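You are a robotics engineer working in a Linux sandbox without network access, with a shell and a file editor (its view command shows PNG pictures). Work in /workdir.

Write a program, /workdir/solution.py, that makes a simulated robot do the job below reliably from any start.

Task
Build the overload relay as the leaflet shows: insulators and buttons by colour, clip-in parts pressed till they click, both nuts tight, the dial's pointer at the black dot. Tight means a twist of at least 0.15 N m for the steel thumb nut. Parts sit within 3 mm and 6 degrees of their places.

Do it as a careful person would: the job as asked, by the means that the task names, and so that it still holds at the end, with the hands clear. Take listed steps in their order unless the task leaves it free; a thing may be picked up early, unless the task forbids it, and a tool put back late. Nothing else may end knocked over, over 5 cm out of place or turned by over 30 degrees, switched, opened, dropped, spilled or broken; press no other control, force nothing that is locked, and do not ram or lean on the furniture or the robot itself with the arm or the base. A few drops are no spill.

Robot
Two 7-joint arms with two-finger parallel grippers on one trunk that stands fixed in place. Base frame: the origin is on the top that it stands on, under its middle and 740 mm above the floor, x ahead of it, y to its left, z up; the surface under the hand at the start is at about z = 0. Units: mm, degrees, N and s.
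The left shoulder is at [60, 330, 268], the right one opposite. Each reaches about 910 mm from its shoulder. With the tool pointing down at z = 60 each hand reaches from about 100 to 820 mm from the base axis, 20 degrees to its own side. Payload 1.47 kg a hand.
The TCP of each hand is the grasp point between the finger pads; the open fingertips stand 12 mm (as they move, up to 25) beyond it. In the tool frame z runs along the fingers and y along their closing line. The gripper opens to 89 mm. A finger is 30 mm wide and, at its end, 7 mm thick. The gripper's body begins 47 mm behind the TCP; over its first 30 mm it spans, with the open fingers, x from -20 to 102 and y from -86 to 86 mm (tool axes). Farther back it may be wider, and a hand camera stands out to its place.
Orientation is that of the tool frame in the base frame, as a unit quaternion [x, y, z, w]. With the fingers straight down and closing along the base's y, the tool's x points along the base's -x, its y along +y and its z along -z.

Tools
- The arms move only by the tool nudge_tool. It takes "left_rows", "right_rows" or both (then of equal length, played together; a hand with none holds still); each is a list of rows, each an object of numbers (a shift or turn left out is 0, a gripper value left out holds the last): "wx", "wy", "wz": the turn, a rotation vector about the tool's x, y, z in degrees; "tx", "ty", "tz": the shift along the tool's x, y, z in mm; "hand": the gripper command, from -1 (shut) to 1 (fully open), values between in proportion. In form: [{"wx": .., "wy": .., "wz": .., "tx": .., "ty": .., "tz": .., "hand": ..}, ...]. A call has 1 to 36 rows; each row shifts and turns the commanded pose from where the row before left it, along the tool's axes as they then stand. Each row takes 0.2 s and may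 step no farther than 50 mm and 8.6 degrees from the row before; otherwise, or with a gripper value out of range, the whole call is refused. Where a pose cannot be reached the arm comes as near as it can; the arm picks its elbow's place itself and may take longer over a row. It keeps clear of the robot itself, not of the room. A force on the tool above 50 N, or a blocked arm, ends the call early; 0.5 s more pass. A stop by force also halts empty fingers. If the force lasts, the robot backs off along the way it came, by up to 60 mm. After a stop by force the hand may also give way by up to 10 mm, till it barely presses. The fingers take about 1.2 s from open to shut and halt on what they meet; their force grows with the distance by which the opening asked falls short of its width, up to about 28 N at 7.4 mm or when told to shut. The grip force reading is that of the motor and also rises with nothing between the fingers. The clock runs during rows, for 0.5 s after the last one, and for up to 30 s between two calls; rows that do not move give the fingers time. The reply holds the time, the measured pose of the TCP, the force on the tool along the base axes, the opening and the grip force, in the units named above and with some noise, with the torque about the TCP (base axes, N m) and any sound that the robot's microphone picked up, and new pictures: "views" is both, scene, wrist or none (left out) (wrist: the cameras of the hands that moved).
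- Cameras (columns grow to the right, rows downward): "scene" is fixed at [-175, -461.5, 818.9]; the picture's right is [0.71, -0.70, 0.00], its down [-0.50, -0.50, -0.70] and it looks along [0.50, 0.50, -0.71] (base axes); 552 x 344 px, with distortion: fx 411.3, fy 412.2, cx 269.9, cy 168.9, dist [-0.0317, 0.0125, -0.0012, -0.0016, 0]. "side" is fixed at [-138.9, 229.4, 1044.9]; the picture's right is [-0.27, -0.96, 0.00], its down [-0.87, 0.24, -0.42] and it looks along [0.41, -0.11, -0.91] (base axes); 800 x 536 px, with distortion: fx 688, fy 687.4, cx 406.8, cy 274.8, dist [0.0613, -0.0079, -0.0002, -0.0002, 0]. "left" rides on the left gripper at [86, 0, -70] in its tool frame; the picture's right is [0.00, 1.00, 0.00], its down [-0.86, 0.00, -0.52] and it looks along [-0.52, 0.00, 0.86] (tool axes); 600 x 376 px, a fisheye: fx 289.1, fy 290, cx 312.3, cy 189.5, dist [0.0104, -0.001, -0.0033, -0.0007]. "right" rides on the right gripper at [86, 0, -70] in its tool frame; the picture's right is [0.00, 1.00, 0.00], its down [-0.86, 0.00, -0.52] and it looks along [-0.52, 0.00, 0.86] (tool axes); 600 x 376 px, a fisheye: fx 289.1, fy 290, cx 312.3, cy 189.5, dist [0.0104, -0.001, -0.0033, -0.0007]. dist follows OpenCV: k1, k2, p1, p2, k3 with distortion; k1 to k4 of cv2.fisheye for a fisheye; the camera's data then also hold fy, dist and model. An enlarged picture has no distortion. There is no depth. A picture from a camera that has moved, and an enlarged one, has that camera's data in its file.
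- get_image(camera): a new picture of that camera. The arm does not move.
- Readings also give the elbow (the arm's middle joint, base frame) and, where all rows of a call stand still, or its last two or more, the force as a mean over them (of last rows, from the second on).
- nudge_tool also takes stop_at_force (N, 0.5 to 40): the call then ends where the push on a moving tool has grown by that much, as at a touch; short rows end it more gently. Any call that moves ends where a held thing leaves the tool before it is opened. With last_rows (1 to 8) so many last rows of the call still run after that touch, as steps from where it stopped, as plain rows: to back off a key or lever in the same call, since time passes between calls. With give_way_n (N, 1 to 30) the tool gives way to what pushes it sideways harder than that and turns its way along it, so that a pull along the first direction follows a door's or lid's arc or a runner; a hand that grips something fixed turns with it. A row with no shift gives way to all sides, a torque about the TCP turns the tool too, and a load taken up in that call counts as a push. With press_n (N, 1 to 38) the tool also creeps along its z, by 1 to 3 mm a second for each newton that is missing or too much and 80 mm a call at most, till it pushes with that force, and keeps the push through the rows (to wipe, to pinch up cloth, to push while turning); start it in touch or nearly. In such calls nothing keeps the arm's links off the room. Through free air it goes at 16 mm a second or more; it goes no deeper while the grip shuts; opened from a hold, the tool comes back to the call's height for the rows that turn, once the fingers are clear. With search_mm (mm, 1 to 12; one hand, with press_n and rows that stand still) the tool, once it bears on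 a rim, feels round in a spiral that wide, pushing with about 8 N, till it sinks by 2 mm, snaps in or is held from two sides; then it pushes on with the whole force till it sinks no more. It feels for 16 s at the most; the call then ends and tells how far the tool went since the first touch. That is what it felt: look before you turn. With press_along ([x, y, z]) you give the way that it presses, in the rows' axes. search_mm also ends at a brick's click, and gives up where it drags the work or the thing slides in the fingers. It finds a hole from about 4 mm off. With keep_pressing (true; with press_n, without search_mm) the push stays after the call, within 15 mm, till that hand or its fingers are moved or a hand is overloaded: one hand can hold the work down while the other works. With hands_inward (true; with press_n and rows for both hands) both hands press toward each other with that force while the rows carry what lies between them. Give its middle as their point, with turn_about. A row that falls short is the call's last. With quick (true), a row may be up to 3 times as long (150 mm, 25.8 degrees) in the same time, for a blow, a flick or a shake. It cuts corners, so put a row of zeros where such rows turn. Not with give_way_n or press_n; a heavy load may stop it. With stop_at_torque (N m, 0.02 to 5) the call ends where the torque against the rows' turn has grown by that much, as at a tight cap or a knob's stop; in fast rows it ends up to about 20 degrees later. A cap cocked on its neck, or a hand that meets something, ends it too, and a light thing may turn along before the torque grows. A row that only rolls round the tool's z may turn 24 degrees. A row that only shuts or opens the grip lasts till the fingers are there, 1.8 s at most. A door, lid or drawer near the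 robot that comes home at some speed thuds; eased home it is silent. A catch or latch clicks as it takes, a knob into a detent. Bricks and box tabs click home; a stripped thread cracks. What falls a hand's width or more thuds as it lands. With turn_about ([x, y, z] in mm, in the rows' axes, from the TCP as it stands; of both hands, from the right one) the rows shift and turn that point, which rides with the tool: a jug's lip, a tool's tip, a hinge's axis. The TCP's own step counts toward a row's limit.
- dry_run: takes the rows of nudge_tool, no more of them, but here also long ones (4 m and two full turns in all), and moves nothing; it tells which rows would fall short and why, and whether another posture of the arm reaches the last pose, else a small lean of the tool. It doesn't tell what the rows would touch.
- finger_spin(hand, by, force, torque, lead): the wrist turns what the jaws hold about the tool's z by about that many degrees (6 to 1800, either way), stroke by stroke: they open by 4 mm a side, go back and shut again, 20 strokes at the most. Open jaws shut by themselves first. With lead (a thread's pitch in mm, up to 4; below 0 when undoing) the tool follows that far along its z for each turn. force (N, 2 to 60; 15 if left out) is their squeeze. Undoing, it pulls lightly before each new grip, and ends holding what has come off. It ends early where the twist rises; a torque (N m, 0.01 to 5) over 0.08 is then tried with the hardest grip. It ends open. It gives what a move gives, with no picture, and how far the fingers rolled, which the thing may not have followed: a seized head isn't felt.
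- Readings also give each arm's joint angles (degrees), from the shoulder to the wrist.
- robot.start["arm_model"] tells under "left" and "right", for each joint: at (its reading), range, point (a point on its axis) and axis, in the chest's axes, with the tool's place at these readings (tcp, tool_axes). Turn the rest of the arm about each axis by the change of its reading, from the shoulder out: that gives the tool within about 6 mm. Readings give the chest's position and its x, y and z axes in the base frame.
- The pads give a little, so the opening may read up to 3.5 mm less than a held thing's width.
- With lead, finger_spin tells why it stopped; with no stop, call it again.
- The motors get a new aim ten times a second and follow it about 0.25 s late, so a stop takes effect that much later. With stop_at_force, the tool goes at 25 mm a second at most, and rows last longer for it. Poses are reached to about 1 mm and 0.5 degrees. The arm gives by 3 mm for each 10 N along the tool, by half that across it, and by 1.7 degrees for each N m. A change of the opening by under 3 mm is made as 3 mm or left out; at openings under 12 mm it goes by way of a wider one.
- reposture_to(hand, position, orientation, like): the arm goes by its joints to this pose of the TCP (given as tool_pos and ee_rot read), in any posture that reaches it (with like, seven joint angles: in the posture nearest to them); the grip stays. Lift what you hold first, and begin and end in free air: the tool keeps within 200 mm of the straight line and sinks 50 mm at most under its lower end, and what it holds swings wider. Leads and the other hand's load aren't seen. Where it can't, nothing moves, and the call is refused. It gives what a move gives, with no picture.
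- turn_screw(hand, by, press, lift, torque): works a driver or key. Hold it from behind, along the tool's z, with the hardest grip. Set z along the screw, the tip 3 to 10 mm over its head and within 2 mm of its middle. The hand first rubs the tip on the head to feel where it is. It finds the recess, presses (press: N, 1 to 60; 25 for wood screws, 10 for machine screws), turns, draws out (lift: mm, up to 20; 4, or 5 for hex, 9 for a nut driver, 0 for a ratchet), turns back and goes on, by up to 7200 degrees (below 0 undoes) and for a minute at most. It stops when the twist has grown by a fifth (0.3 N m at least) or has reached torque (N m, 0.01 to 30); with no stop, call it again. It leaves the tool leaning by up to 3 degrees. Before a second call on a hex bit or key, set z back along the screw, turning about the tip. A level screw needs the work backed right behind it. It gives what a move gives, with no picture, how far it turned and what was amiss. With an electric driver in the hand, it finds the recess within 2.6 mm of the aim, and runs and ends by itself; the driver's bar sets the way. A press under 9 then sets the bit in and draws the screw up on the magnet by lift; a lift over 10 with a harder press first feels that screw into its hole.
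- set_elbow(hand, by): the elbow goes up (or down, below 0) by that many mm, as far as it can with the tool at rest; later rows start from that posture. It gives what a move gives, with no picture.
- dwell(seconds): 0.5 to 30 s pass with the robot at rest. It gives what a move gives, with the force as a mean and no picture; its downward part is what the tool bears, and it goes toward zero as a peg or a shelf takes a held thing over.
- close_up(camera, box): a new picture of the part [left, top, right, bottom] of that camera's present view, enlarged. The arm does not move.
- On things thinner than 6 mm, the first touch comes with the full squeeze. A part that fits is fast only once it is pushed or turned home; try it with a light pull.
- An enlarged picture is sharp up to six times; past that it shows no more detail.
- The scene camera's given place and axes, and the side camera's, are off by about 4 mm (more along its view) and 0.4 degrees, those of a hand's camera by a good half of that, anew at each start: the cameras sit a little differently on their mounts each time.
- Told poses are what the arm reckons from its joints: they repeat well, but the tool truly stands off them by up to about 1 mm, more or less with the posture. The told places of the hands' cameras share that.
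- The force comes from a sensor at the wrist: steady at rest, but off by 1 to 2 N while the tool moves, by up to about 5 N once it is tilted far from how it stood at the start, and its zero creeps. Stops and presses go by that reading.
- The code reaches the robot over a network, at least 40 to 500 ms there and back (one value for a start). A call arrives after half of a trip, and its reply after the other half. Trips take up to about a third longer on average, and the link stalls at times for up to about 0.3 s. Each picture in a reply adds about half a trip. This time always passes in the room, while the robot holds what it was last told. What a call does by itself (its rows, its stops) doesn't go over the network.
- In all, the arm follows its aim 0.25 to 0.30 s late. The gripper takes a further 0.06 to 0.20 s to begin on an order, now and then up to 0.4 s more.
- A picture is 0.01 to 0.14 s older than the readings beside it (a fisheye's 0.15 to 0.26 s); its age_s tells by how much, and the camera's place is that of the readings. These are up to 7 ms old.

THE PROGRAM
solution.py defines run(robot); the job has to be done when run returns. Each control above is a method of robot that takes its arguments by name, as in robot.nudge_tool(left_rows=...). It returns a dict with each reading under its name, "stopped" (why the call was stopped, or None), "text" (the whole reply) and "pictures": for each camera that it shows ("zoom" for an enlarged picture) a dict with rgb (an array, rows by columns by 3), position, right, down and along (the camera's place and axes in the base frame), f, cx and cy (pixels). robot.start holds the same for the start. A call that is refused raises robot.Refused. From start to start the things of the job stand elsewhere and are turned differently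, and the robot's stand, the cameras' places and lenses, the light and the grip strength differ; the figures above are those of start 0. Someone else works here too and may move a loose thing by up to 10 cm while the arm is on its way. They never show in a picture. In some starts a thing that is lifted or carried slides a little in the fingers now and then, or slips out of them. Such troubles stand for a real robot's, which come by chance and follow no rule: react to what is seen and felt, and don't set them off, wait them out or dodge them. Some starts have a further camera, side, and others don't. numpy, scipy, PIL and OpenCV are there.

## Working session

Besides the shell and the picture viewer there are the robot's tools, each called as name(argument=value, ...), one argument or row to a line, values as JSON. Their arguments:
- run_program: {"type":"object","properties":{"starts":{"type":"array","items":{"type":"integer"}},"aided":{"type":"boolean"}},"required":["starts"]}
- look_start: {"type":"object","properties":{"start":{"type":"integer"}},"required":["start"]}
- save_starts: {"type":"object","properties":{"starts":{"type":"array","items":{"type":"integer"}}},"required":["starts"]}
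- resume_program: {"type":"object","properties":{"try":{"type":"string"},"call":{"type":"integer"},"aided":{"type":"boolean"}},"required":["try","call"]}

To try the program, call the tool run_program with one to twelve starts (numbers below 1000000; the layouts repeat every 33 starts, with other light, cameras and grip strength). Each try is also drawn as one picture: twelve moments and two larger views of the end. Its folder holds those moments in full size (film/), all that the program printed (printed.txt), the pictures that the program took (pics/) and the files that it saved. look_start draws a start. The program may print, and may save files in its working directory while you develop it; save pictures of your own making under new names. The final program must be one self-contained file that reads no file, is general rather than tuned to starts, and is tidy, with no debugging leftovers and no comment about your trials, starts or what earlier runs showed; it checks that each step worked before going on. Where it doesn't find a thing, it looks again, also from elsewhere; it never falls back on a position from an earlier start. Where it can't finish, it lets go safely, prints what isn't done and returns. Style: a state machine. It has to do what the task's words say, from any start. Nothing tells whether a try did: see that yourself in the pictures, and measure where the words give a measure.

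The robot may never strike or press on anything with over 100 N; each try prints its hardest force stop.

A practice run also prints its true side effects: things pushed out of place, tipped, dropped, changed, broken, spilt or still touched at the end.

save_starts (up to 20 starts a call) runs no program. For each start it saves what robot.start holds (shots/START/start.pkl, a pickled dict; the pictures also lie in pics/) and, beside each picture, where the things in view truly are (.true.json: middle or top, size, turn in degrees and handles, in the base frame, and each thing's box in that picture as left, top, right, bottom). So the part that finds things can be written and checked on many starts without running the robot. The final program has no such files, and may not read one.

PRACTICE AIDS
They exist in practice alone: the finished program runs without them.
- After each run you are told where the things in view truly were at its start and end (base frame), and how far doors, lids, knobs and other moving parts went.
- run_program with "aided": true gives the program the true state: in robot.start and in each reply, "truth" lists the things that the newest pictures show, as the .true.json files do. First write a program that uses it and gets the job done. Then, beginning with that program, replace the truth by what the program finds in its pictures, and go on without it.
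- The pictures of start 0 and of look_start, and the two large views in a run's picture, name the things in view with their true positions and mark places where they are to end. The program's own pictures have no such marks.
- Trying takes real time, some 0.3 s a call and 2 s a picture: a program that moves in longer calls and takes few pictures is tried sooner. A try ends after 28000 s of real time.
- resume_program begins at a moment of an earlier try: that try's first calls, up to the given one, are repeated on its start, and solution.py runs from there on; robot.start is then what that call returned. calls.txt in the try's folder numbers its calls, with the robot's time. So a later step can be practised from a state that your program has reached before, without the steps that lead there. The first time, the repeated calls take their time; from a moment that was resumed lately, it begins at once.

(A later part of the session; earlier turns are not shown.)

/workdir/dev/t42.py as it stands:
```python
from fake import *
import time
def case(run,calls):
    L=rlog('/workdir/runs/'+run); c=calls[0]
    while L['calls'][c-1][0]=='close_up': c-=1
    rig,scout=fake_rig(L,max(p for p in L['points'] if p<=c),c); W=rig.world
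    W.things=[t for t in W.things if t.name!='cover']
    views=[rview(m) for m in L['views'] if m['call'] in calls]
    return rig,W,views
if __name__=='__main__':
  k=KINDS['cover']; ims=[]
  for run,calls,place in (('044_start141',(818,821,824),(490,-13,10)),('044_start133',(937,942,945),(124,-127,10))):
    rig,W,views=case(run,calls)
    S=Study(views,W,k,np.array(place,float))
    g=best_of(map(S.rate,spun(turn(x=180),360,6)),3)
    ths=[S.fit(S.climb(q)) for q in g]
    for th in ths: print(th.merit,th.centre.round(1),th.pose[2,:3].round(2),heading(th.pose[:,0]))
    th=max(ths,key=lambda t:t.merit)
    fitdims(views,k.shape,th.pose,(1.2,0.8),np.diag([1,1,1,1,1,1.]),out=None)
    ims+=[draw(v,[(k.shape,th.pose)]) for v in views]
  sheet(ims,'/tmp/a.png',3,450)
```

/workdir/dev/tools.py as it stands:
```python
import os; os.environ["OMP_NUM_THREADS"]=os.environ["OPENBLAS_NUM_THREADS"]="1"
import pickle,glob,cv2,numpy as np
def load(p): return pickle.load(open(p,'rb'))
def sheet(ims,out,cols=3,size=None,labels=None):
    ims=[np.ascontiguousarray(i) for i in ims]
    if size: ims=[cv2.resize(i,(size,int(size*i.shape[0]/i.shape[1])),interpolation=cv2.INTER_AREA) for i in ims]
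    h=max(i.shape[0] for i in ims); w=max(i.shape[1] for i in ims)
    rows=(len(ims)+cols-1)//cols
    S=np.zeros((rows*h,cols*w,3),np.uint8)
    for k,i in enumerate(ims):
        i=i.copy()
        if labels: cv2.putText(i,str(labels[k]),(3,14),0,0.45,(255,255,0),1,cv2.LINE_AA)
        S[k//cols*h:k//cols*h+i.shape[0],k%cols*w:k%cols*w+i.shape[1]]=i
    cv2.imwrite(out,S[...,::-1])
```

run_program(
  starts=[925625,749692,592730,111257,962087,34732,608705,513555,576638,727671,541853],
)

```text
start 925625: the program ran to its end; ended at 2000 s after 1123 calls; force stops 0; side effects: none; picture: runs/048_start925625/film.png
truly, at the start (base frame, mm): red insulator middle [190.0, -113.0, 7.0], turned -168.0 degrees; yellow insulator middle [139.0, -225.0, 7.0], turned 34.0 degrees; blue insulator middle [196.0, -61.0, 7.0], turned 171.0 degrees; red phase barrier middle [371.0, 357.0, 20.0], turned -84.0 degrees; red phase barrier middle [375.0, 313.0, 20.0], turned -84.0 degrees; white trip bar middle [371.0, 212.0, -1.0], turned 94.0 degrees; grey relay cover middle [407.0, -149.0, 15.0], turned -87.0 degrees; bimetal heater middle [188.0, 37.0, 4.0], turned -167.0 degrees; copper pin middle [298.0, -116.0, 30.0], turned -84.0 degrees; bimetal heater middle [310.0, -72.0, 4.0], turned -119.0 degrees; copper pin middle [302.0, -160.0, 30.0], turned -84.0 degrees; bimetal heater middle [169.0, 247.0, 4.0], turned -33.0 degrees; copper pin middle [307.0, -203.0, 30.0], turned -84.0 degrees; grey contact block middle [303.0, 440.0, 7.0], turned -152.0 degrees; steel thumb nut middle [58.0, -166.0, 2.0], turned 32.0 degrees; steel thumb nut middle [232.0, -359.0, 2.0], turned -71.0 degrees
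truly, at the end (base frame, mm): red insulator middle [273.0, 74.0, 43.0], turned -86.0 degrees; yellow insulator middle [277.0, 34.0, 43.0], turned -51.0 degrees; blue insulator middle [281.0, -6.0, 43.0], turned -126.0 degrees; red phase barrier middle [312.0, 57.0, 27.0], turned 96.0 degrees; red phase barrier middle [316.0, 17.0, 27.0], turned 96.0 degrees; white trip bar middle [314.0, 38.0, 50.0], turned -85.0 degrees; grey relay cover middle [333.0, 39.0, 51.0], turned -84.0 degrees; bimetal heater middle [310.0, 77.0, 33.0], turned 96.0 degrees; copper pin middle [273.0, 74.0, 38.0], turned -114.0 degrees; bimetal heater middle [314.0, 38.0, 33.0], turned -85.0 degrees; copper pin middle [277.0, 34.0, 38.0], turned -129.0 degrees; bimetal heater middle [317.0, -2.0, 33.0], turned -84.0 degrees; copper pin middle [281.0, -6.0, 38.0], turned -85.0 degrees; grey contact block middle [354.0, 40.0, 40.0], turned -84.0 degrees; steel thumb nut middle [349.0, 96.0, 67.0], turned 155.0 degrees; steel thumb nut middle [359.0, -13.0, 67.0], turned -124.0 degrees
PICK: the contact block is not where it was
The relay is built.

start 749692: the program ran to its end; ended at 2227 s after 1229 calls; force stops 0; side effects: none; picture: runs/048_start749692/film.png
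truly, at the start (base frame, mm): red insulator middle [123.0, -35.0, 10.0], turned 80.0 degrees; yellow insulator middle [165.0, -207.0, 10.0], turned 39.0 degrees; blue insulator middle [84.0, -18.0, 10.0], turned -80.0 degrees; red phase barrier middle [362.0, 355.0, 23.0], turned -86.0 degrees; red phase barrier middle [365.0, 311.0, 23.0], turned -86.0 degrees; white trip bar middle [178.0, 272.0, 2.0], turned 86.0 degrees; grey relay cover middle [367.0, -137.0, 17.0], turned -91.0 degrees; bimetal heater middle [318.0, 373.0, 7.0], turned 145.0 degrees; copper pin middle [275.0, -116.0, 33.0], turned -86.0 degrees; bimetal heater middle [95.0, 110.0, 7.0], turned -98.0 degrees; copper pin middle [278.0, -160.0, 33.0], turned -86.0 degrees; bimetal heater middle [425.0, 306.0, 7.0], turned 145.0 degrees; copper pin middle [281.0, -204.0, 33.0], turned -86.0 degrees; grey contact block middle [160.0, 45.0, 10.0], turned -7.0 degrees; steel thumb nut middle [166.0, -343.0, 4.0], turned 10.0 degrees; steel thumb nut middle [245.0, -411.0, 4.0], turned -55.0 degrees
truly, at the end (base frame, mm): red insulator middle [256.0, 75.0, 45.0], turned 32.0 degrees; yellow insulator middle [259.0, 35.0, 45.0], turned -120.0 degrees; blue insulator middle [262.0, -6.0, 45.0], turned -65.0 degrees; red phase barrier middle [294.0, 57.0, 30.0], turned -87.0 degrees; red phase barrier middle [296.0, 17.0, 30.0], turned -86.0 degrees; white trip bar middle [296.0, 38.0, 52.0], turned 94.0 degrees; grey relay cover middle [314.0, 39.0, 53.0], turned -87.0 degrees; bimetal heater middle [298.0, -3.0, 35.0], turned -86.0 degrees; copper pin middle [256.0, 74.0, 40.0], turned -70.0 degrees; bimetal heater middle [295.0, 37.0, 35.0], turned 94.0 degrees; copper pin middle [259.0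, 35.0, 40.0], turned 33.0 degrees; bimetal heater middle [293.0, 77.0, 35.0], turned -86.0 degrees; copper pin middle [261.0, -5.0, 40.0], turned 34.0 degrees; grey contact block middle [336.0, 38.0, 42.0], turned -86.0 degrees; steel thumb nut middle [332.0, 95.0, 69.0], turned 32.0 degrees; steel thumb nut middle [339.0, -15.0, 69.0], turned 43.0 degrees
PICK: the red insulator is not where it was
The relay is built.

start 592730: the program ran to its end; ended at 2046 s after 1141 calls; force stops 0; side effects: none; picture: runs/048_start592730/film.png
truly, at the start (base frame, mm): red insulator middle [146.0, -249.0, 8.0], turned -81.0 degrees; yellow insulator middle [289.0, -291.0, 16.0], turned -130.0 degrees; blue insulator middle [170.0, -130.0, 8.0], turned 92.0 degrees; red phase barrier middle [373.0, 295.0, 21.0], turned -84.0 degrees; red phase barrier middle [378.0, 251.0, 21.0], turned -84.0 degrees; white trip bar middle [313.0, 418.0, 0.0], turned 0.0 degrees; grey relay cover middle [449.0, -261.0, 16.0], turned 169.0 degrees; bimetal heater middle [234.0, 343.0, 5.0], turned 24.0 degrees; copper pin middle [306.0, -179.0, 31.0], turned -84.0 degrees; bimetal heater middle [360.0, 121.0, 5.0], turned -99.0 degrees; copper pin middle [311.0, -223.0, 31.0], turned -84.0 degrees; bimetal heater middle [187.0, -55.0, 5.0], turned -20.0 degrees; copper pin middle [316.0, -266.0, 31.0], turned -84.0 degrees; grey contact block middle [183.0, 45.0, 8.0], turned 168.0 degrees; steel thumb nut middle [272.0, -367.0, 2.0], turned -9.0 degrees; steel thumb nut middle [366.0, -382.0, 2.0], turned 83.0 degrees
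truly, at the end (base frame, mm): red insulator middle [280.0, 10.0, 43.0], turned 139.0 degrees; yellow insulator middle [284.0, -30.0, 43.0], turned 101.0 degrees; blue insulator middle [288.0, -69.0, 43.0], turned -135.0 degrees; red phase barrier middle [318.0, -6.0, 28.0], turned -84.0 degrees; red phase barrier middle [322.0, -45.0, 28.0], turned -84.0 degrees; white trip bar middle [320.0, -24.0, 50.0], turned -84.0 degrees; grey relay cover middle [339.0, -24.0, 52.0], turned -84.0 degrees; bimetal heater middle [316.0, 14.0, 33.0], turned 96.0 degrees; copper pin middle [279.0, 10.0, 38.0], turned -11.0 degrees; bimetal heater middle [324.0, -65.0, 33.0], turned -84.0 degrees; copper pin middle [284.0, -30.0, 38.0], turned 171.0 degrees; bimetal heater middle [320.0, -26.0, 33.0], turned -84.0 degrees; copper pin middle [288.0, -69.0, 38.0], turned 81.0 degrees; grey contact block middle [360.0, -23.0, 41.0], turned -84.0 degrees; steel thumb nut middle [354.0, 33.0, 67.0], turned 35.0 degrees; steel thumb nut middle [366.0, -76.0, 67.0], turned -86.0 degrees
PICK: the heater is not where it was
The relay is built.

start 111257: the program ran to its end; ended at 2158 s after 1213 calls; force stops 0; side effects: none; picture: runs/048_start111257/film.png
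truly, at the start (base frame, mm): red insulator middle [191.0, -45.0, 2.0], turned 87.0 degrees; yellow insulator middle [206.0, -79.0, 16.0], turned 28.0 degrees; blue insulator middle [125.0, 121.0, 8.0], turned 10.0 degrees; red phase barrier middle [438.0, 468.0, 21.0], turned -96.0 degrees; red phase barrier middle [434.0, 424.0, 21.0], turned -96.0 degrees; white trip bar middle [572.0, 421.0, 0.0], turned -35.0 degrees; grey relay cover middle [411.0, -80.0, 16.0], turned 98.0 degrees; bimetal heater middle [414.0, 44.0, 5.0], turned -89.0 degrees; copper pin middle [271.0, 19.0, 31.0], turned -96.0 degrees; bimetal heater middle [374.0, 321.0, 5.0], turned 172.0 degrees; copper pin middle [267.0, -24.0, 31.0], turned -96.0 degrees; bimetal heater middle [617.0, 348.0, 5.0], turned 98.0 degrees; copper pin middle [262.0, -68.0, 31.0], turned -96.0 degrees; grey contact block middle [251.0, 405.0, 8.0], turned 129.0 degrees; steel thumb nut middle [241.0, -184.0, 2.0], turned -34.0 degrees; steel thumb nut middle [74.0, -100.0, 2.0], turned -147.0 degrees
truly, at the end (base frame, mm): red insulator middle [312.0, -154.0, 2.0], turned 30.0 degrees; yellow insulator middle [206.0, -79.0, 16.0], turned 28.0 degrees; blue insulator middle [125.0, 121.0, 8.0], turned 10.0 degrees; red phase barrier middle [320.0, 186.0, 28.0], turned -96.0 degrees; red phase barrier middle [316.0, 146.0, 28.0], turned 84.0 degrees; white trip bar middle [318.0, 166.0, 50.0], turned 84.0 degrees; grey relay cover middle [411.0, -80.0, 16.0], turned 98.0 degrees; bimetal heater middle [318.0, 166.0, 33.0], turned -96.0 degrees; copper pin middle [285.0, 210.0, 38.0], turned 10.0 degrees; bimetal heater middle [314.0, 127.0, 33.0], turned -96.0 degrees; copper pin middle [281.0,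 170.0, 38.0], turned -170.0 degrees; bimetal heater middle [322.0, 206.0, 33.0], turned -96.0 degrees; copper pin middle [277.0, 130.0, 38.0], turned 143.0 degrees; grey contact block middle [358.0, 160.0, 41.0], turned -96.0 degrees; steel thumb nut middle [241.0, -184.0, 2.0], turned -34.0 degrees; steel thumb nut middle [74.0, -100.0, 2.0], turned -147.0 degrees
Not done: red insulator, yellow insulator, blue insulator, cover, thumb nut, thumb nut, red button, blue button, dial

start 962087: the program ran to its end; ended at 1980 s after 1115 calls; force stops 0; side effects: none; picture: runs/048_start962087/film.png
truly, at the start (base frame, mm): red insulator middle [268.0, -161.0, 17.0], turned -180.0 degrees; yellow insulator middle [371.0, -181.0, 9.0], turned -33.0 degrees; blue insulator middle [183.0, -35.0, 9.0], turned 89.0 degrees; red phase barrier middle [353.0, 353.0, 22.0], turned -83.0 degrees; red phase barrier middle [358.0, 310.0, 22.0], turned -83.0 degrees; white trip bar middle [455.0, -33.0, 1.0], turned 110.0 degrees; grey relay cover middle [483.0, -249.0, 16.0], turned -43.0 degrees; bimetal heater middle [145.0, -65.0, 6.0], turned 177.0 degrees; copper pin middle [290.0, -121.0, 32.0], turned -83.0 degrees; bimetal heater middle [315.0, 222.0, 6.0], turned 175.0 degrees; copper pin middle [295.0, -164.0, 32.0], turned -83.0 degrees; bimetal heater middle [230.0, 294.0, 6.0], turned 64.0 degrees; copper pin middle [301.0, -208.0, 32.0], turned -83.0 degrees; grey contact block middle [414.0, 157.0, 9.0], turned 42.0 degrees; steel thumb nut middle [159.0, -190.0, 3.0], turned -19.0 degrees; steel thumb nut middle [340.0, -354.0, 3.0], turned 14.0 degrees
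truly, at the end (base frame, mm): red insulator middle [261.0, 68.0, 44.0], turned -34.0 degrees; yellow insulator middle [266.0, 29.0, 44.0], turned -24.0 degrees; blue insulator middle [271.0, -11.0, 44.0], turned 172.0 degrees; red phase barrier middle [300.0, 53.0, 29.0], turned 97.0 degrees; red phase barrier middle [305.0, 13.0, 29.0], turned 97.0 degrees; white trip bar middle [302.0, 34.0, 51.0], turned -83.0 degrees; grey relay cover middle [321.0, 36.0, 52.0], turned -83.0 degrees; bimetal heater middle [298.0, 73.0, 34.0], turned -83.0 degrees; copper pin middle [261.0, 68.0, 39.0], turned 7.0 degrees; bimetal heater middle [302.0, 33.0, 34.0], turned -83.0 degrees; copper pin middle [266.0, 29.0, 39.0], turned 6.0 degrees; bimetal heater middle [307.0, -7.0, 34.0], turned 97.0 degrees; copper pin middle [271.0, -11.0, 39.0], turned -110.0 degrees; grey contact block middle [343.0, 36.0, 41.0], turned -83.0 degrees; steel thumb nut middle [336.0, 93.0, 68.0], turned -141.0 degrees; steel thumb nut middle [349.0, -17.0, 68.0], turned -53.0 degrees
PICK: the heater is not where it was
PICK: the left hand met something on its way
The relay is built.

start 34732: the program ran to its end; ended at 1672 s after 1092 calls; force stops 0; side effects: none; picture: runs/048_start34732/film.png
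truly, at the start (base frame, mm): red insulator middle [163.0, -266.0, 11.0], turned 7.0 degrees; yellow insulator middle [234.0, -406.0, 11.0], turned 19.0 degrees; blue insulator middle [199.0, -101.0, 11.0], turned 52.0 degrees; red phase barrier middle [422.0, 199.0, 24.0], turned -95.0 degrees; red phase barrier middle [418.0, 155.0, 24.0], turned -95.0 degrees; white trip bar middle [120.0, -86.0, 3.0], turned 121.0 degrees; grey relay cover middle [470.0, -403.0, 19.0], turned -130.0 degrees; bimetal heater middle [129.0, 144.0, 8.0], turned 22.0 degrees; copper pin middle [265.0, -253.0, 34.0], turned -95.0 degrees; bimetal heater middle [219.0, -27.0, 8.0], turned 68.0 degrees; copper pin middle [261.0, -296.0, 34.0], turned -95.0 degrees; bimetal heater middle [271.0, 67.0, 8.0], turned -8.0 degrees; copper pin middle [258.0, -340.0, 34.0], turned -95.0 degrees; grey contact block middle [449.0, -52.0, 11.0], turned -84.0 degrees; steel thumb nut middle [305.0, -367.0, 5.0], turned -101.0 degrees; steel thumb nut middle [318.0, -323.0, 5.0], turned -102.0 degrees
truly, at the end (base frame, mm): red insulator middle [276.0, -62.0, 46.0], turned -118.0 degrees; yellow insulator middle [272.0, -101.0, 46.0], turned 163.0 degrees; blue insulator middle [269.0, -141.0, 46.0], turned -144.0 degrees; red phase barrier middle [311.0, -85.0, 31.0], turned -95.0 degrees; red phase barrier middle [307.0, -125.0, 31.0], turned 85.0 degrees; white trip bar middle [308.0, -104.0, 53.0], turned 85.0 degrees; grey relay cover middle [327.0, -105.0, 55.0], turned -95.0 degrees; bimetal heater middle [309.0, -104.0, 36.0], turned -95.0 degrees; copper pin middle [276.0, -61.0, 41.0], turned 98.0 degrees; bimetal heater middle [312.0, -65.0, 36.0], turned -95.0 degrees; copper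 pin middle [272.0, -101.0, 41.0], turned -155.0 degrees; bimetal heater middle [305.0, -144.0, 36.0], turned 85.0 degrees; copper pin middle [269.0, -141.0, 41.0], turned 39.0 degrees; grey contact block middle [349.0, -110.0, 44.0], turned -95.0 degrees; steel thumb nut middle [344.0, -163.0, 70.0], turned -133.0 degrees; steel thumb nut middle [354.0, -53.0, 70.0], turned 93.0 degrees
PICK: the thumb nut is not where it was
The relay is built.

start 608705: the program ran to its end; ended at 1895 s after 1223 calls; force stops 0; side effects: none; picture: runs/048_start608705/film.png
truly, at the start (base frame, mm): red insulator middle [71.0, -158.0, 5.0], turned 73.0 degrees; yellow insulator middle [35.0, -201.0, 5.0], turned -75.0 degrees; blue insulator middle [211.0, -123.0, -1.0], turned 160.0 degrees; red phase barrier middle [349.0, 274.0, 18.0], turned -84.0 degrees; red phase barrier middle [354.0, 230.0, 18.0], turned -84.0 degrees; white trip bar middle [159.0, -156.0, -3.0], turned -168.0 degrees; grey relay cover middle [378.0, -234.0, 12.0], turned -98.0 degrees; bimetal heater middle [123.0, -50.0, 2.0], turned 151.0 degrees; copper pin middle [277.0, -199.0, 28.0], turned -84.0 degrees; bimetal heater middle [103.0, 72.0, 2.0], turned -95.0 degrees; copper pin middle [281.0, -243.0, 28.0], turned -84.0 degrees; bimetal heater middle [71.0, 244.0, 2.0], turned -142.0 degrees; copper pin middle [286.0, -286.0, 28.0], turned -84.0 degrees; grey contact block middle [255.0, 131.0, 5.0], turned 19.0 degrees; steel thumb nut middle [308.0, -412.0, -1.0], turned -81.0 degrees; steel thumb nut middle [164.0, -459.0, -1.0], turned 19.0 degrees
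truly, at the end (base frame, mm): red insulator middle [253.0, -9.0, 40.0], turned 50.0 degrees; yellow insulator middle [256.0, -49.0, 40.0], turned 64.0 degrees; blue insulator middle [260.0, -88.0, 40.0], turned -49.0 degrees; red phase barrier middle [291.0, -26.0, 25.0], turned 96.0 degrees; red phase barrier middle [295.0, -66.0, 25.0], turned 96.0 degrees; white trip bar middle [293.0, -46.0, 47.0], turned 96.0 degrees; grey relay cover middle [311.0, -44.0, 48.0], turned -84.0 degrees; bimetal heater middle [297.0, -85.0, 30.0], turned 96.0 degrees; copper pin middle [252.0, -9.0, 35.0], turned 4.0 degrees; bimetal heater middle [293.0, -45.0, 30.0], turned 96.0 degrees; copper pin middle [256.0, -49.0, 35.0], turned -160.0 degrees; bimetal heater middle [289.0, -5.0, 30.0], turned 96.0 degrees; copper pin middle [260.0, -89.0, 35.0], turned -40.0 degrees; grey contact block middle [333.0, -43.0, 37.0], turned -84.0 degrees; steel thumb nut middle [328.0, 13.0, 64.0], turned -85.0 degrees; steel thumb nut middle [338.0, -96.0, 64.0], turned -107.0 degrees
PICK: the heater is not where it was
The relay is built.

start 513555: the program ran to its end; ended at 2039 s after 1109 calls; force stops 0; side effects: none; picture: runs/048_start513555/film.png
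truly, at the start (base frame, mm): red insulator middle [438.0, -31.0, 3.0], turned 72.0 degrees; yellow insulator middle [383.0, -190.0, 3.0], turned 121.0 degrees; blue insulator middle [272.0, -54.0, -3.0], turned 13.0 degrees; red phase barrier middle [386.0, 377.0, 16.0], turned -86.0 degrees; red phase barrier middle [389.0, 333.0, 16.0], turned -86.0 degrees; white trip bar middle [190.0, 174.0, -5.0], turned -133.0 degrees; grey relay cover middle [143.0, 9.0, 10.0], turned 13.0 degrees; bimetal heater middle [203.0, 292.0, 0.0], turned 173.0 degrees; copper pin middle [301.0, -94.0, 26.0], turned -86.0 degrees; bimetal heater middle [467.0, 31.0, 0.0], turned -100.0 degrees; copper pin middle [304.0, -138.0, 26.0], turned -86.0 degrees; bimetal heater middle [372.0, 217.0, 0.0], turned 107.0 degrees; copper pin middle [308.0, -182.0, 26.0], turned -86.0 degrees; grey contact block middle [296.0, 444.0, 3.0], turned -118.0 degrees; steel thumb nut middle [192.0, -96.0, -3.0], turned -142.0 degrees; steel thumb nut middle [270.0, -307.0, -3.0], turned -166.0 degrees
truly, at the end (base frame, mm): red insulator middle [281.0, 96.0, 38.0], turned -12.0 degrees; yellow insulator middle [285.0, 56.0, 38.0], turned 36.0 degrees; blue insulator middle [287.0, 16.0, 38.0], turned -83.0 degrees; red phase barrier middle [320.0, 79.0, 23.0], turned 94.0 degrees; red phase barrier middle [323.0, 39.0, 23.0], turned 94.0 degrees; white trip bar middle [321.0, 59.0, 45.0], turned 94.0 degrees; grey relay cover middle [340.0, 60.0, 46.0], turned -86.0 degrees; bimetal heater middle [318.0, 99.0, 28.0], turned 94.0 degrees; copper pin middle [281.0, 96.0, 33.0], turned -131.0 degrees; bimetal heater middle [324.0, 19.0, 28.0], turned 94.0 degrees; copper pin middle [284.0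, 56.0, 33.0], turned 19.0 degrees; bimetal heater middle [321.0, 59.0, 28.0], turned -85.0 degrees; copper pin middle [287.0, 16.0, 33.0], turned -55.0 degrees; grey contact block middle [361.0, 60.0, 35.0], turned -86.0 degrees; steel thumb nut middle [365.0, 7.0, 62.0], turned 162.0 degrees; steel thumb nut middle [357.0, 117.0, 62.0], turned -130.0 degrees
The relay is built.

start 576638: the program ran to its end; ended at 2166 s after 1196 calls; force stops 0; side effects: none; picture: runs/048_start576638/film.png
truly, at the start (base frame, mm): red insulator middle [259.0, -260.0, 6.0], turned -52.0 degrees; yellow insulator middle [111.0, -105.0, 6.0], turned -11.0 degrees; blue insulator middle [171.0, -56.0, 6.0], turned 104.0 degrees; red phase barrier middle [348.0, 360.0, 19.0], turned -84.0 degrees; red phase barrier middle [353.0, 316.0, 19.0], turned -84.0 degrees; white trip bar middle [130.0, 95.0, -2.0], turned 179.0 degrees; grey relay cover middle [379.0, -154.0, 13.0], turned 79.0 degrees; bimetal heater middle [405.0, 171.0, 3.0], turned 70.0 degrees; copper pin middle [280.0, -114.0, 29.0], turned -84.0 degrees; bimetal heater middle [430.0, 117.0, 3.0], turned 78.0 degrees; copper pin middle [284.0, -157.0, 29.0], turned -84.0 degrees; bimetal heater middle [162.0, 170.0, 3.0], turned -34.0 degrees; copper pin middle [289.0, -201.0, 29.0], turned -84.0 degrees; grey contact block middle [243.0, 296.0, 6.0], turned -97.0 degrees; steel thumb nut middle [166.0, -301.0, 0.0], turned -29.0 degrees; steel thumb nut middle [170.0, -441.0, 0.0], turned 156.0 degrees
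truly, at the end (base frame, mm): red insulator middle [254.0, 76.0, 41.0], turned 178.0 degrees; yellow insulator middle [258.0, 36.0, 41.0], turned -61.0 degrees; blue insulator middle [262.0, -4.0, 41.0], turned 156.0 degrees; red phase barrier middle [293.0, 60.0, 26.0], turned -84.0 degrees; red phase barrier middle [297.0, 20.0, 26.0], turned -84.0 degrees; white trip bar middle [294.0, 41.0, 48.0], turned 96.0 degrees; grey relay cover middle [313.0, 42.0, 49.0], turned -84.0 degrees; bimetal heater middle [298.0, 0.0, 31.0], turned -84.0 degrees; copper pin middle [254.0, 76.0, 36.0], turned -54.0 degrees; bimetal heater middle [294.0, 40.0, 31.0], turned 96.0 degrees; copper pin middle [258.0, 36.0, 36.0], turned -158.0 degrees; bimetal heater middle [290.0, 80.0, 31.0], turned -84.0 degrees; copper pin middle [262.0, -3.0, 36.0], turned 51.0 degrees; grey contact block middle [335.0, 42.0, 38.0], turned -84.0 degrees; steel thumb nut middle [340.0, -10.0, 65.0], turned -137.0 degrees; steel thumb nut middle [329.0, 99.0, 65.0], turned 89.0 degrees
PICK: the yellow insulator is not where it was
The relay is built.

start 727671: the program ran to its end; ended at 1896 s after 1115 calls; force stops 0; side effects: none; picture: runs/048_start727671/film.png
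truly, at the start (base frame, mm): red insulator middle [135.0, -51.0, 9.0], turned 64.0 degrees; yellow insulator middle [95.0, -163.0, 9.0], turned 97.0 degrees; blue insulator middle [168.0, -8.0, 9.0], turned -50.0 degrees; red phase barrier middle [411.0, 380.0, 22.0], turned -94.0 degrees; red phase barrier middle [408.0, 336.0, 22.0], turned -94.0 degrees; white trip bar middle [529.0, 302.0, 1.0], turned -173.0 degrees; grey relay cover middle [365.0, -119.0, 16.0], turned -170.0 degrees; bimetal heater middle [413.0, 211.0, 6.0], turned 5.0 degrees; copper pin middle [256.0, -73.0, 32.0], turned -94.0 degrees; bimetal heater middle [201.0, 83.0, 6.0], turned 56.0 degrees; copper pin middle [253.0, -117.0, 32.0], turned -94.0 degrees; bimetal heater middle [266.0, 293.0, 6.0], turned 48.0 degrees; copper pin middle [249.0, -161.0, 32.0], turned -94.0 degrees; grey contact block middle [497.0, 493.0, 9.0], turned -88.0 degrees; steel thumb nut middle [32.0, -235.0, 3.0], turned 30.0 degrees; steel thumb nut middle [257.0, -294.0, 3.0], turned 129.0 degrees
truly, at the end (base frame, mm): red insulator middle [265.0, 118.0, 44.0], turned -151.0 degrees; yellow insulator middle [262.0, 78.0, 44.0], turned 79.0 degrees; blue insulator middle [259.0, 38.0, 44.0], turned -172.0 degrees; red phase barrier middle [300.0, 95.0, 29.0], turned -94.0 degrees; red phase barrier middle [297.0, 55.0, 29.0], turned -94.0 degrees; white trip bar middle [299.0, 76.0, 51.0], turned -94.0 degrees; grey relay cover middle [317.0, 74.0, 52.0], turned -94.0 degrees; bimetal heater middle [299.0, 75.0, 34.0], turned -94.0 degrees; copper pin middle [265.0, 118.0, 39.0], turned 162.0 degrees; bimetal heater middle [295.0, 35.0, 34.0], turned -94.0 degrees; copper pin middle [262.0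, 78.0, 39.0], turned -123.0 degrees; bimetal heater middle [302.0, 115.0, 34.0], turned 85.0 degrees; copper pin middle [259.0, 38.0, 39.0], turned -140.0 degrees; grey contact block middle [339.0, 70.0, 41.0], turned -94.0 degrees; steel thumb nut middle [343.0, 127.0, 68.0], turned 137.0 degrees; steel thumb nut middle [335.0, 17.0, 68.0], turned -54.0 degrees
The relay is built.

start 541853: the program ran to its end; ended at 2190 s after 1190 calls; force stops 0; side effects: none; picture: runs/048_start541853/film.png
truly, at the start (base frame, mm): red insulator middle [201.0, -99.0, 7.0], turned 144.0 degrees; yellow insulator middle [117.0, -191.0, 7.0], turned -161.0 degrees; blue insulator middle [204.0, -54.0, 7.0], turned -50.0 degrees; red phase barrier middle [399.0, 305.0, 20.0], turned -90.0 degrees; red phase barrier middle [399.0, 261.0, 20.0], turned -90.0 degrees; white trip bar middle [91.0, 226.0, -1.0], turned 150.0 degrees; grey relay cover middle [384.0, -211.0, 15.0], turned -99.0 degrees; bimetal heater middle [287.0, 172.0, 4.0], turned -80.0 degrees; copper pin middle [276.0, -158.0, 30.0], turned -90.0 degrees; bimetal heater middle [404.0, 85.0, 4.0], turned -16.0 degrees; copper pin middle [276.0, -202.0, 30.0], turned -90.0 degrees; bimetal heater middle [324.0, 372.0, 4.0], turned -87.0 degrees; copper pin middle [276.0, -246.0, 30.0], turned -90.0 degrees; grey contact block middle [158.0, 15.0, 7.0], turned 156.0 degrees; steel thumb nut middle [138.0, -267.0, 2.0], turned -145.0 degrees; steel thumb nut middle [281.0, -367.0, 2.0], turned 2.0 degrees
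truly, at the end (base frame, mm): red insulator middle [272.0, 34.0, 42.0], turned -145.0 degrees; yellow insulator middle [272.0, -7.0, 42.0], turned -15.0 degrees; blue insulator middle [272.0, -46.0, 42.0], turned -39.0 degrees; red phase barrier middle [309.0, 13.0, 27.0], turned 90.0 degrees; red phase barrier middle [309.0, -27.0, 27.0], turned -90.0 degrees; white trip bar middle [308.0, -7.0, 49.0], turned 89.0 degrees; grey relay cover middle [327.0, -7.0, 51.0], turned -90.0 degrees; bimetal heater middle [308.0, -46.0, 32.0], turned 89.0 degrees; copper pin middle [272.0, 34.0, 37.0], turned 165.0 degrees; bimetal heater middle [309.0, 34.0, 32.0], turned 89.0 degrees; copper pin middle [272.0, -6.0, 37.0], turned 91.0 degrees; bimetal heater middle [309.0, -6.0, 32.0], turned 90.0 degrees; copper pin middle [272.0, -46.0, 37.0], turned 178.0 degrees; grey contact block middle [349.0, -9.0, 40.0], turned -91.0 degrees; steel thumb nut middle [349.0, 48.0, 67.0], turned 65.0 degrees; steel thumb nut middle [349.0, -62.0, 67.0], turned 48.0 degrees
PICK: the left hand was stopped on its way
The relay is built.
```

```bash
cd /workdir; ls runs/048_start111257; ls runs/048_start111257/pics | wc -l; sed -n '600,700p' runs/048_start111257/calls.txt | cut -c1-150
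```

```text
calls.txt
film
film.png
pics
printed.txt
solution.py
694
600 1024.2 s close_up
601 1028.3 s reposture_to
602 1029.5 s dwell
603 1029.7 s close_up
604 1032.5 s reposture_to
605 1035.5 s reposture_to
606 1037.2 s reposture_to
607 1039.1 s nudge_tool
608 1040.3 s dwell
609 1040.5 s close_up
610 1040.9 s close_up
611 1042.1 s close_up
612 1042.4 s close_up
613 1044.8 s nudge_tool
614 1046.8 s nudge_tool
615 1049.2 s nudge_tool
616 1051.5 s nudge_tool
617 1053.9 s nudge_tool
618 1056.3 s nudge_tool
619 1057.9 s nudge_tool
620 1059.0 s nudge_tool
621 1060.6 s nudge_tool
622 1061.8 s dwell
623 1062.0 s close_up
624 1062.4 s close_up
625 1063.7 s close_up
626 1064.0 s close_up
627 1066.7 s reposture_to
628 1069.2 s reposture_to
629 1070.8 s reposture_to
630 1071.9 s reposture_to
631 1076.7 s reposture_to
632 1077.8 s nudge_tool
633 1079.0 s dwell
634 1079.2 s close_up
635 1083.5 s nudge_tool
636 1084.7 s dwell
637 1084.9 s close_up
638 1087.3 s nudge_tool
639 1088.7 s nudge_tool
640 1090.7 s nudge_tool
641 1091.9 s dwell
642 1092.1 s close_up
643 1101.5 s reposture_to
644 1102.6 s dwell
645 1102.8 s close_up
646 1104.2 s nudge_tool
647 1108.4 s nudge_tool
648 1109.8 s nudge_tool
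649 1111.8 s nudge_tool
650 1114.0 s reposture_to
651 1115.7 s nudge_tool
652 1116.9 s dwell
653 1117.1 s close_up
654 1118.1 s close_up
655 1119.7 s close_up
656 1123.1 s reposture_to
657 1124.3 s dwell
658 1124.5 s close_up
659 1127.7 s reposture_to
660 1128.9 s dwell
661 1129.1 s close_up
662 1132.8 s reposture_to
663 1134.0 s dwell
664 1134.2 s close_up
665 1142.9 s nudge_tool
666 1148.0 s reposture_to
667 1149.1 s dwell
668 1149.3 s close_up
669 1153.6 s nudge_tool
670 1154.8 s dwell
671 1155.0 s close_up
672 1157.3 s nudge_tool
673 1158.8 s nudge_tool
674 1160.8 s nudge_tool
675 1162.0 s dwell
676 1162.2 s close_up
677 1165.0 s reposture_to
678 1166.2 s dwell
679 1166.4 s close_up
680 1167.7 s nudge_tool
681 1172.0 s nudge_tool
682 1173.3 s nudge_tool
683 1175.2 s nudge_tool
684 1177.3 s reposture_to
685 1179.2 s nudge_tool
686 1180.4 s dwell
687 1180.5 s close_up
688 1181.6 s close_up
689 1182.3 s close_up
690 1185.7 s reposture_to
691 1187.0 s dwell
692 1187.2 s close_up
693 1190.3 s reposture_to
694 1191.5 s dwell
695 1191.7 s close_up
696 1194.9 s reposture_to
697 1196.1 s dwell
698 1196.3 s close_up
699 1204.0 s nudge_tool
700 1208.9 s reposture_to
```

View /workdir/runs/048_start111257/film.png

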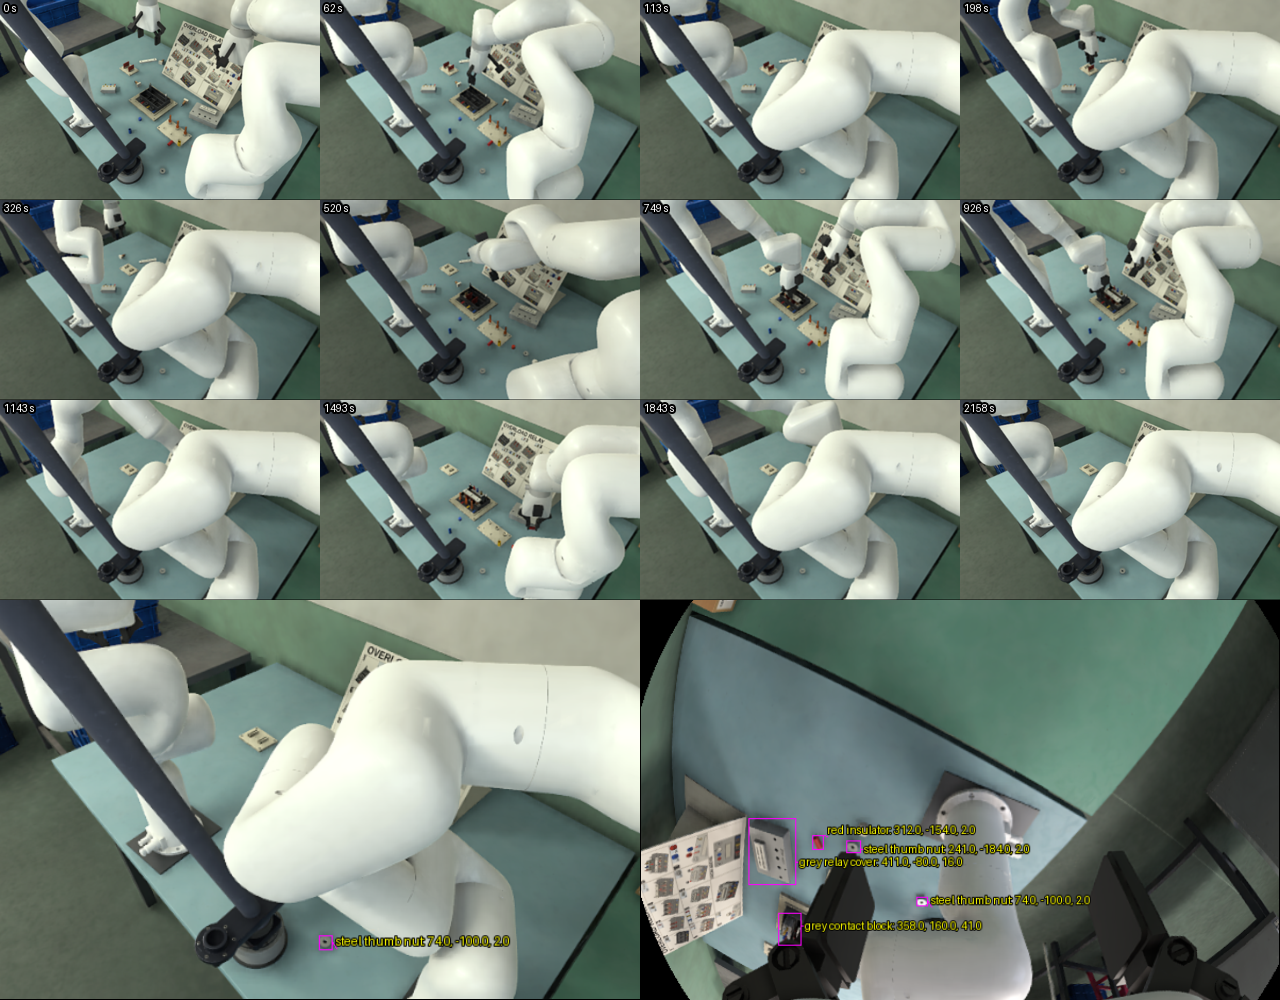

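```bash
cd /workdir; cat dev/vt.py | head -60; ls dev; grep -a -A14 "CHECKPOINT 10" runs/042_start146/log.txt | cut -c1-170; cat resume.py
```

```text
from tools import *
import glob
for f in sorted(glob.glob('/workdir/src/s*.py')): exec(compile(open(f).read(),f,'exec'))
def toolpose(st,h):
    T=shift(*st[h+'_tool_pos']); T[:3,:3]=Rotation.from_quat(st[h+'_ee_rot']).as_matrix(); return T
def lview(path,h,mount=None):
    p=load(path); return View(p,toolpose(p['state'],h),p['state'][h+'_finger_gap'],mount)
def draw(v,items,gamma=0.7,k=1,blockers=()):
    im=(255*(v.rgb/255.)**gamma).astype(np.uint8)
    im=cv2.resize(im,None,fx=k,fy=k,interpolation=cv2.INTER_CUBIC)
    for sh,pose in items:
        _,_,px,n=v.visible_edges(sh,pose,blockers)
        for p in (px+0.5)*k-0.5: cv2.circle(im,(int(p[0]*16),int(p[1]*16)),14,(0,255,0),-1,cv2.LINE_AA,4)
    return im
def dims(shape,ms,poses):
    """per-solid corrections from matches"""
    for k,s in enumerate(shape.solids):
        A=[];B=[];W=[]
        for m,pose in zip(ms,poses):
            sel=shape.owner[m.numbers]==k
            if not sel.any(): continue
            P=m.points[sel]; r=m.misfit(pose)[sel]
            g=np.stack([(dots(m.view.project(apply(pose,P+0.01*e))-m.found[sel],m.normals[sel])-r)/0.01 for e in np.eye(3)],1)
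            u=(P-s.centre)/np.maximum(s.half,1e-9)
            if s.is_mark: u[:,2]=1
            sx,sy=g[:,0]*u[:,0]/2,g[:,1]*u[:,1]/2
            if s.is_round: sx,sy=sx+sy,0*sy
            A.append(np.stack([g[:,0],g[:,1],sx,sy,g[:,2]*(1-u[:,2])/2,g[:,2]*(1+u[:,2])/2],1));B.append(r);W.append(m.trust[sel])
        if not A: continue
        A=np.concatenate(A);B=np.concatenate(B);W=np.concatenate(W); x=np.zeros(6)
        for c in [4,3,2,1.5,1,1,.7,.7,.7]:
            w=W/(1+((B+A@x)/c)**2)**2
            x=-np.linalg.solve((A.T*w)@A+np.eye(6)*0.3,(A.T*w)@B)
        sz=2*s.half[:2]+x[2:4]
        print(k,'cyl' if s.is_round else 'box',s.colour,'size',sz[:1 if s.is_round else 2].round(2),'z',(s.centre[2]+np.array([-1,1])*s.half[2]+x[4:]).round(2),'at',(s.centre[:2]+x[:2]).round(2),'n',len(B),'good %.2f'%np.mean((np.abs(B+A@x)<0.8)*W))
np.set_printoptions(suppress=True,linewidth=160)
import os,json
def rundir(r):
    return r if os.path.isdir(str(r)) else glob.glob('/workdir/runs/%03d_*'%int(r))[0]
def rlog(r):
    d=rundir(r); L=load(d+'/log.pkl'); L['dir']=d; L['s']=int(d.split('start')[-1].split('_')[0]); fs=sorted(glob.glob(d+'/pics/*_zoom.png'),key=lambda f:int(os.path.basename(f).split('_')[0]))
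    for m,f in zip(L['views'],fs[-len(L['views']):]): m['file']=f
    return L
def rview(m):
    p=dict(m['pic']); p['rgb']=cv2.imread(m['file'])[...,::-1].copy()
    v=View(p,m['tool'],m['mount']); v.camera=m.get('camera',v.camera); v.hands=in_sight(v,[(hand_shape(g),t) for g,t in m.get('hands',[(m['gap'],m['tool'])])]); v.arm_balls=m['balls']; v.white=m.get('white'); return v
def fitdims(vs,shape,pose,reaches=(5,3,2,1.2),sp=None,reach=1.5,out='/tmp/a.png',cols=4,size=480):
    pose,a=fit_pose(vs,shape,pose,level_spread(pose,5,3,.3,5) if sp is None else sp,reaches); print('agree',a)
    ps=[]
    for v in vs:
        S=np.zeros((6,2)); S[:3]=pose[:3,:3].T@v.camera[:3,:2]*0.5
        ps.append(fit_pose([v],shape,pose,S,(1,.7))[0])
    dims(shape,[Match(v,shape,p,(),reach) for v,p in zip(vs,ps)],ps)
    if out: sheet([draw(v,[(shape,p)]) for v,p in zip(vs,ps)],out,cols,size)
    return pose
base.py
cal0.pkl
cal1.pkl
calls.py
drop.py
drops.py
e1.py
e10.py
e11.py
e2.py
e3.py
e4.py
e5.py
e6.py
e7.py
e8.py
e9.py
ends.py
fails.py
fake.py
harness.py
pic.py
plot.py
raw.py
recal.py
sinks.py
slides.py
slips.py
stats.py
studies.py
sub.py
t1.py
t10.py
t11.py
t12.py
t13.py
t14.py
t15.py
t16.py
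t17.py
t18.py
t19.py
t2.py
t20.py
t21.py
t22.py
t23.py
t24.py
t25.py
t26.py
t27.py
t28.py
t29.py
t3.py
t30.py
t31.py
t32.py
t33.py
t34.py
t35.py
t4.py
t40.py
t41.py
t42.py
t43.py
t44.py
t45.py
t5.py
t6.py
t7.py
t8.py
t9.py
tools.py
tri.py
truth.py
verify.py
vt.py
[608] CHECKPOINT 10
[608] pick red insulator left PASS 12.6 1.0 26.6 [ 73.  -2.  -0. 143.   1.  39.  69.]
[616]   seen 0.95 [0.95 0.99 1.  ] [0.78 1.35]
[619]   seen 0.88 [0.88 0.95 0.98] [0.3  0.41]
[621]   gap 12.7 12.6
[624]   in hand 1 1 [0.9] [ 0.77 -0.07 -0.73] [ 0.2  3.3 -0.2]
[625] REFUSED reposture_to it found no way there; nothing moved [  59.  -37.   -3.  162. -111.   -3.  100.]
[626] REFUSED reposture_to it found no way there; nothing moved [  57.  -50.   -9.  170. -153.  -19.  113.]
[630]   in hand 1 1 [0.92] [-0.6  -0.18  0.9 ] [-0.  -2.7 -0. ]
[630] pass [  57.  -50.   -9.  170. -153.  -19.  113.] [  52.  -39.    8.  127. -159.  -49.  -46.] [158.  77. 182.]
[638]   offered 1 1.0 [0.14 0.33 3.15] [-0.6  0.2 -0. ]
[642]   offered 1 0.88 [-0.46 -2.07 -0.05] [ 0.8 -0.2 -0. ]
[644]   gap 12.7 12.6
[644]   forces [0.9 0.5 0.4] [-1.   0.5 -0.4]
[648]   in hand 1 1 [0.84] [-1.06 -0.74  1.33] [ 0.1 -0.2  0. ]
# python resume.py RUNDIR CALL [JOBS] : appends the checkpoint of that call to solution.py
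import pickle,sys,base64
L=pickle.load(open('runs/'+sys.argv[1]+'/log.pkl','rb')); c=int(sys.argv[2])
open('solution.py','a').write('\nimport base64\n_STATE=dict(_pickle.loads(base64.b64decode(%r)),call=%d,count=%d)\n'%(base64.b64encode(L['points'][c]),c,int((sys.argv+[0])[3])))
```

```bash
cd /workdir/dev; cat fake.py; cat t45.py | head -40
```

```text
from vt import *
import pickle
class FakeRobot:
    class Refused(Exception): pass
def fake_rig(L, point=None, call=None):
    r=FakeRobot(); r.start=dict(L["start"], pictures={h: dict(p, rgb=np.zeros((376, 600, 3), np.uint8)) for h, p in L["start"]["pictures"].items()})
    rig=Rig(r); scout=Scout(rig); W=rig.world
    S=pickle.loads(L['points'][point or max(L['points'])])
    rig.mounts, rig.whites, rig.rests = S["mounts"], S["whites"], S["rests"]; scout.set_bench(S["bench"]); W.leaflet = [(LEAFLET, p) for p in S["leaflet"]]
    for n, p, m, f in S["things"]:
        W.things.append(Thing(KINDS[n], p, m)); W.things[-1].is_fitted = f
    rig.reading=L['calls'][(call or len(L['calls']))-1][2]
    return rig,scout
def fake_held(run,call,name,width):
    L=rlog('/workdir/runs/'+run); c=call
    while L['calls'][c-1][0]=='close_up': c-=1
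    rig,scout=fake_rig(L,max(p for p in L['points'] if p<=call),c); W=rig.world
    m=[m for m in L['views'] if m['call']==call][0]; h=m['hand']; pose=max(m['fits'],key=lambda f:f[3])[1]
    W.things=[t for t in W.things if t.is_fitted]+[Thing(KINDS[n],p) for n,p in m['things'] if not any(t.is_fitted and np.allclose(t.pose,p) for t in W.things)]
    car=Carrier(rig); k=KINDS[name]
    car.hand,car.thing,car.hold=h,Thing(k,pose),[x for x in k.holds if x.width==width][0]; rig.loads[h]=(k.shape,inverse(m['tool'])@pose); car.grasp=inverse(rig.loads[h][1])
    return L,rig,car
from t42 import *
import warnings
k=KINDS['cover']
print([(h.use.name,h.width,round(h.cost)) for h in k.holds][:40], len(k.holds))
for run,calls,c,yaw in (('044_start141',(818,821,824),(490,-13.5,13.3),-85.7),('044_start133',(937,942,945),(124,-127,15.2),-97.9)):
    rig,W,views=case(run,calls)
    pose=turn(z=yaw)@turn(x=180); pose=shift(*(np.array(c)-apply(pose,k.shape.centre)))@pose
    th=Thing(k,pose); W.things.append(th); car=Carrier(rig); t=time.time()
    hand,hold,tool,opening,posture=car.plan_pick(th)
    print(hand,hold.use,hold.cost,opening,posture.round(),round(time.time()-t))
    W.things.remove(th)
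    for hold in [h for h in k.holds if h.use is Use.PASS and h.width==3 and h.tool[1,3]>0]:
      for roll in TWO_WAYS:
        car.hand,car.thing,car.hold=hand,th,hold; car.grasp=hold.tool@roll; rig.loads[hand]=(k.shape,inverse(car.grasp)); t=time.time()
        try:
            g,tk,h2,gr=car.plan_passing(); print('  ',round(hold.cost),g.round(),tk.round(),round(h2.cost),rig.arms[hand].tools(g[None])[0,:3,3].round(),round(time.time()-t))
        except OutOfReach as e: print('  ',round(hold.cost),e,round(time.time()-t))
```

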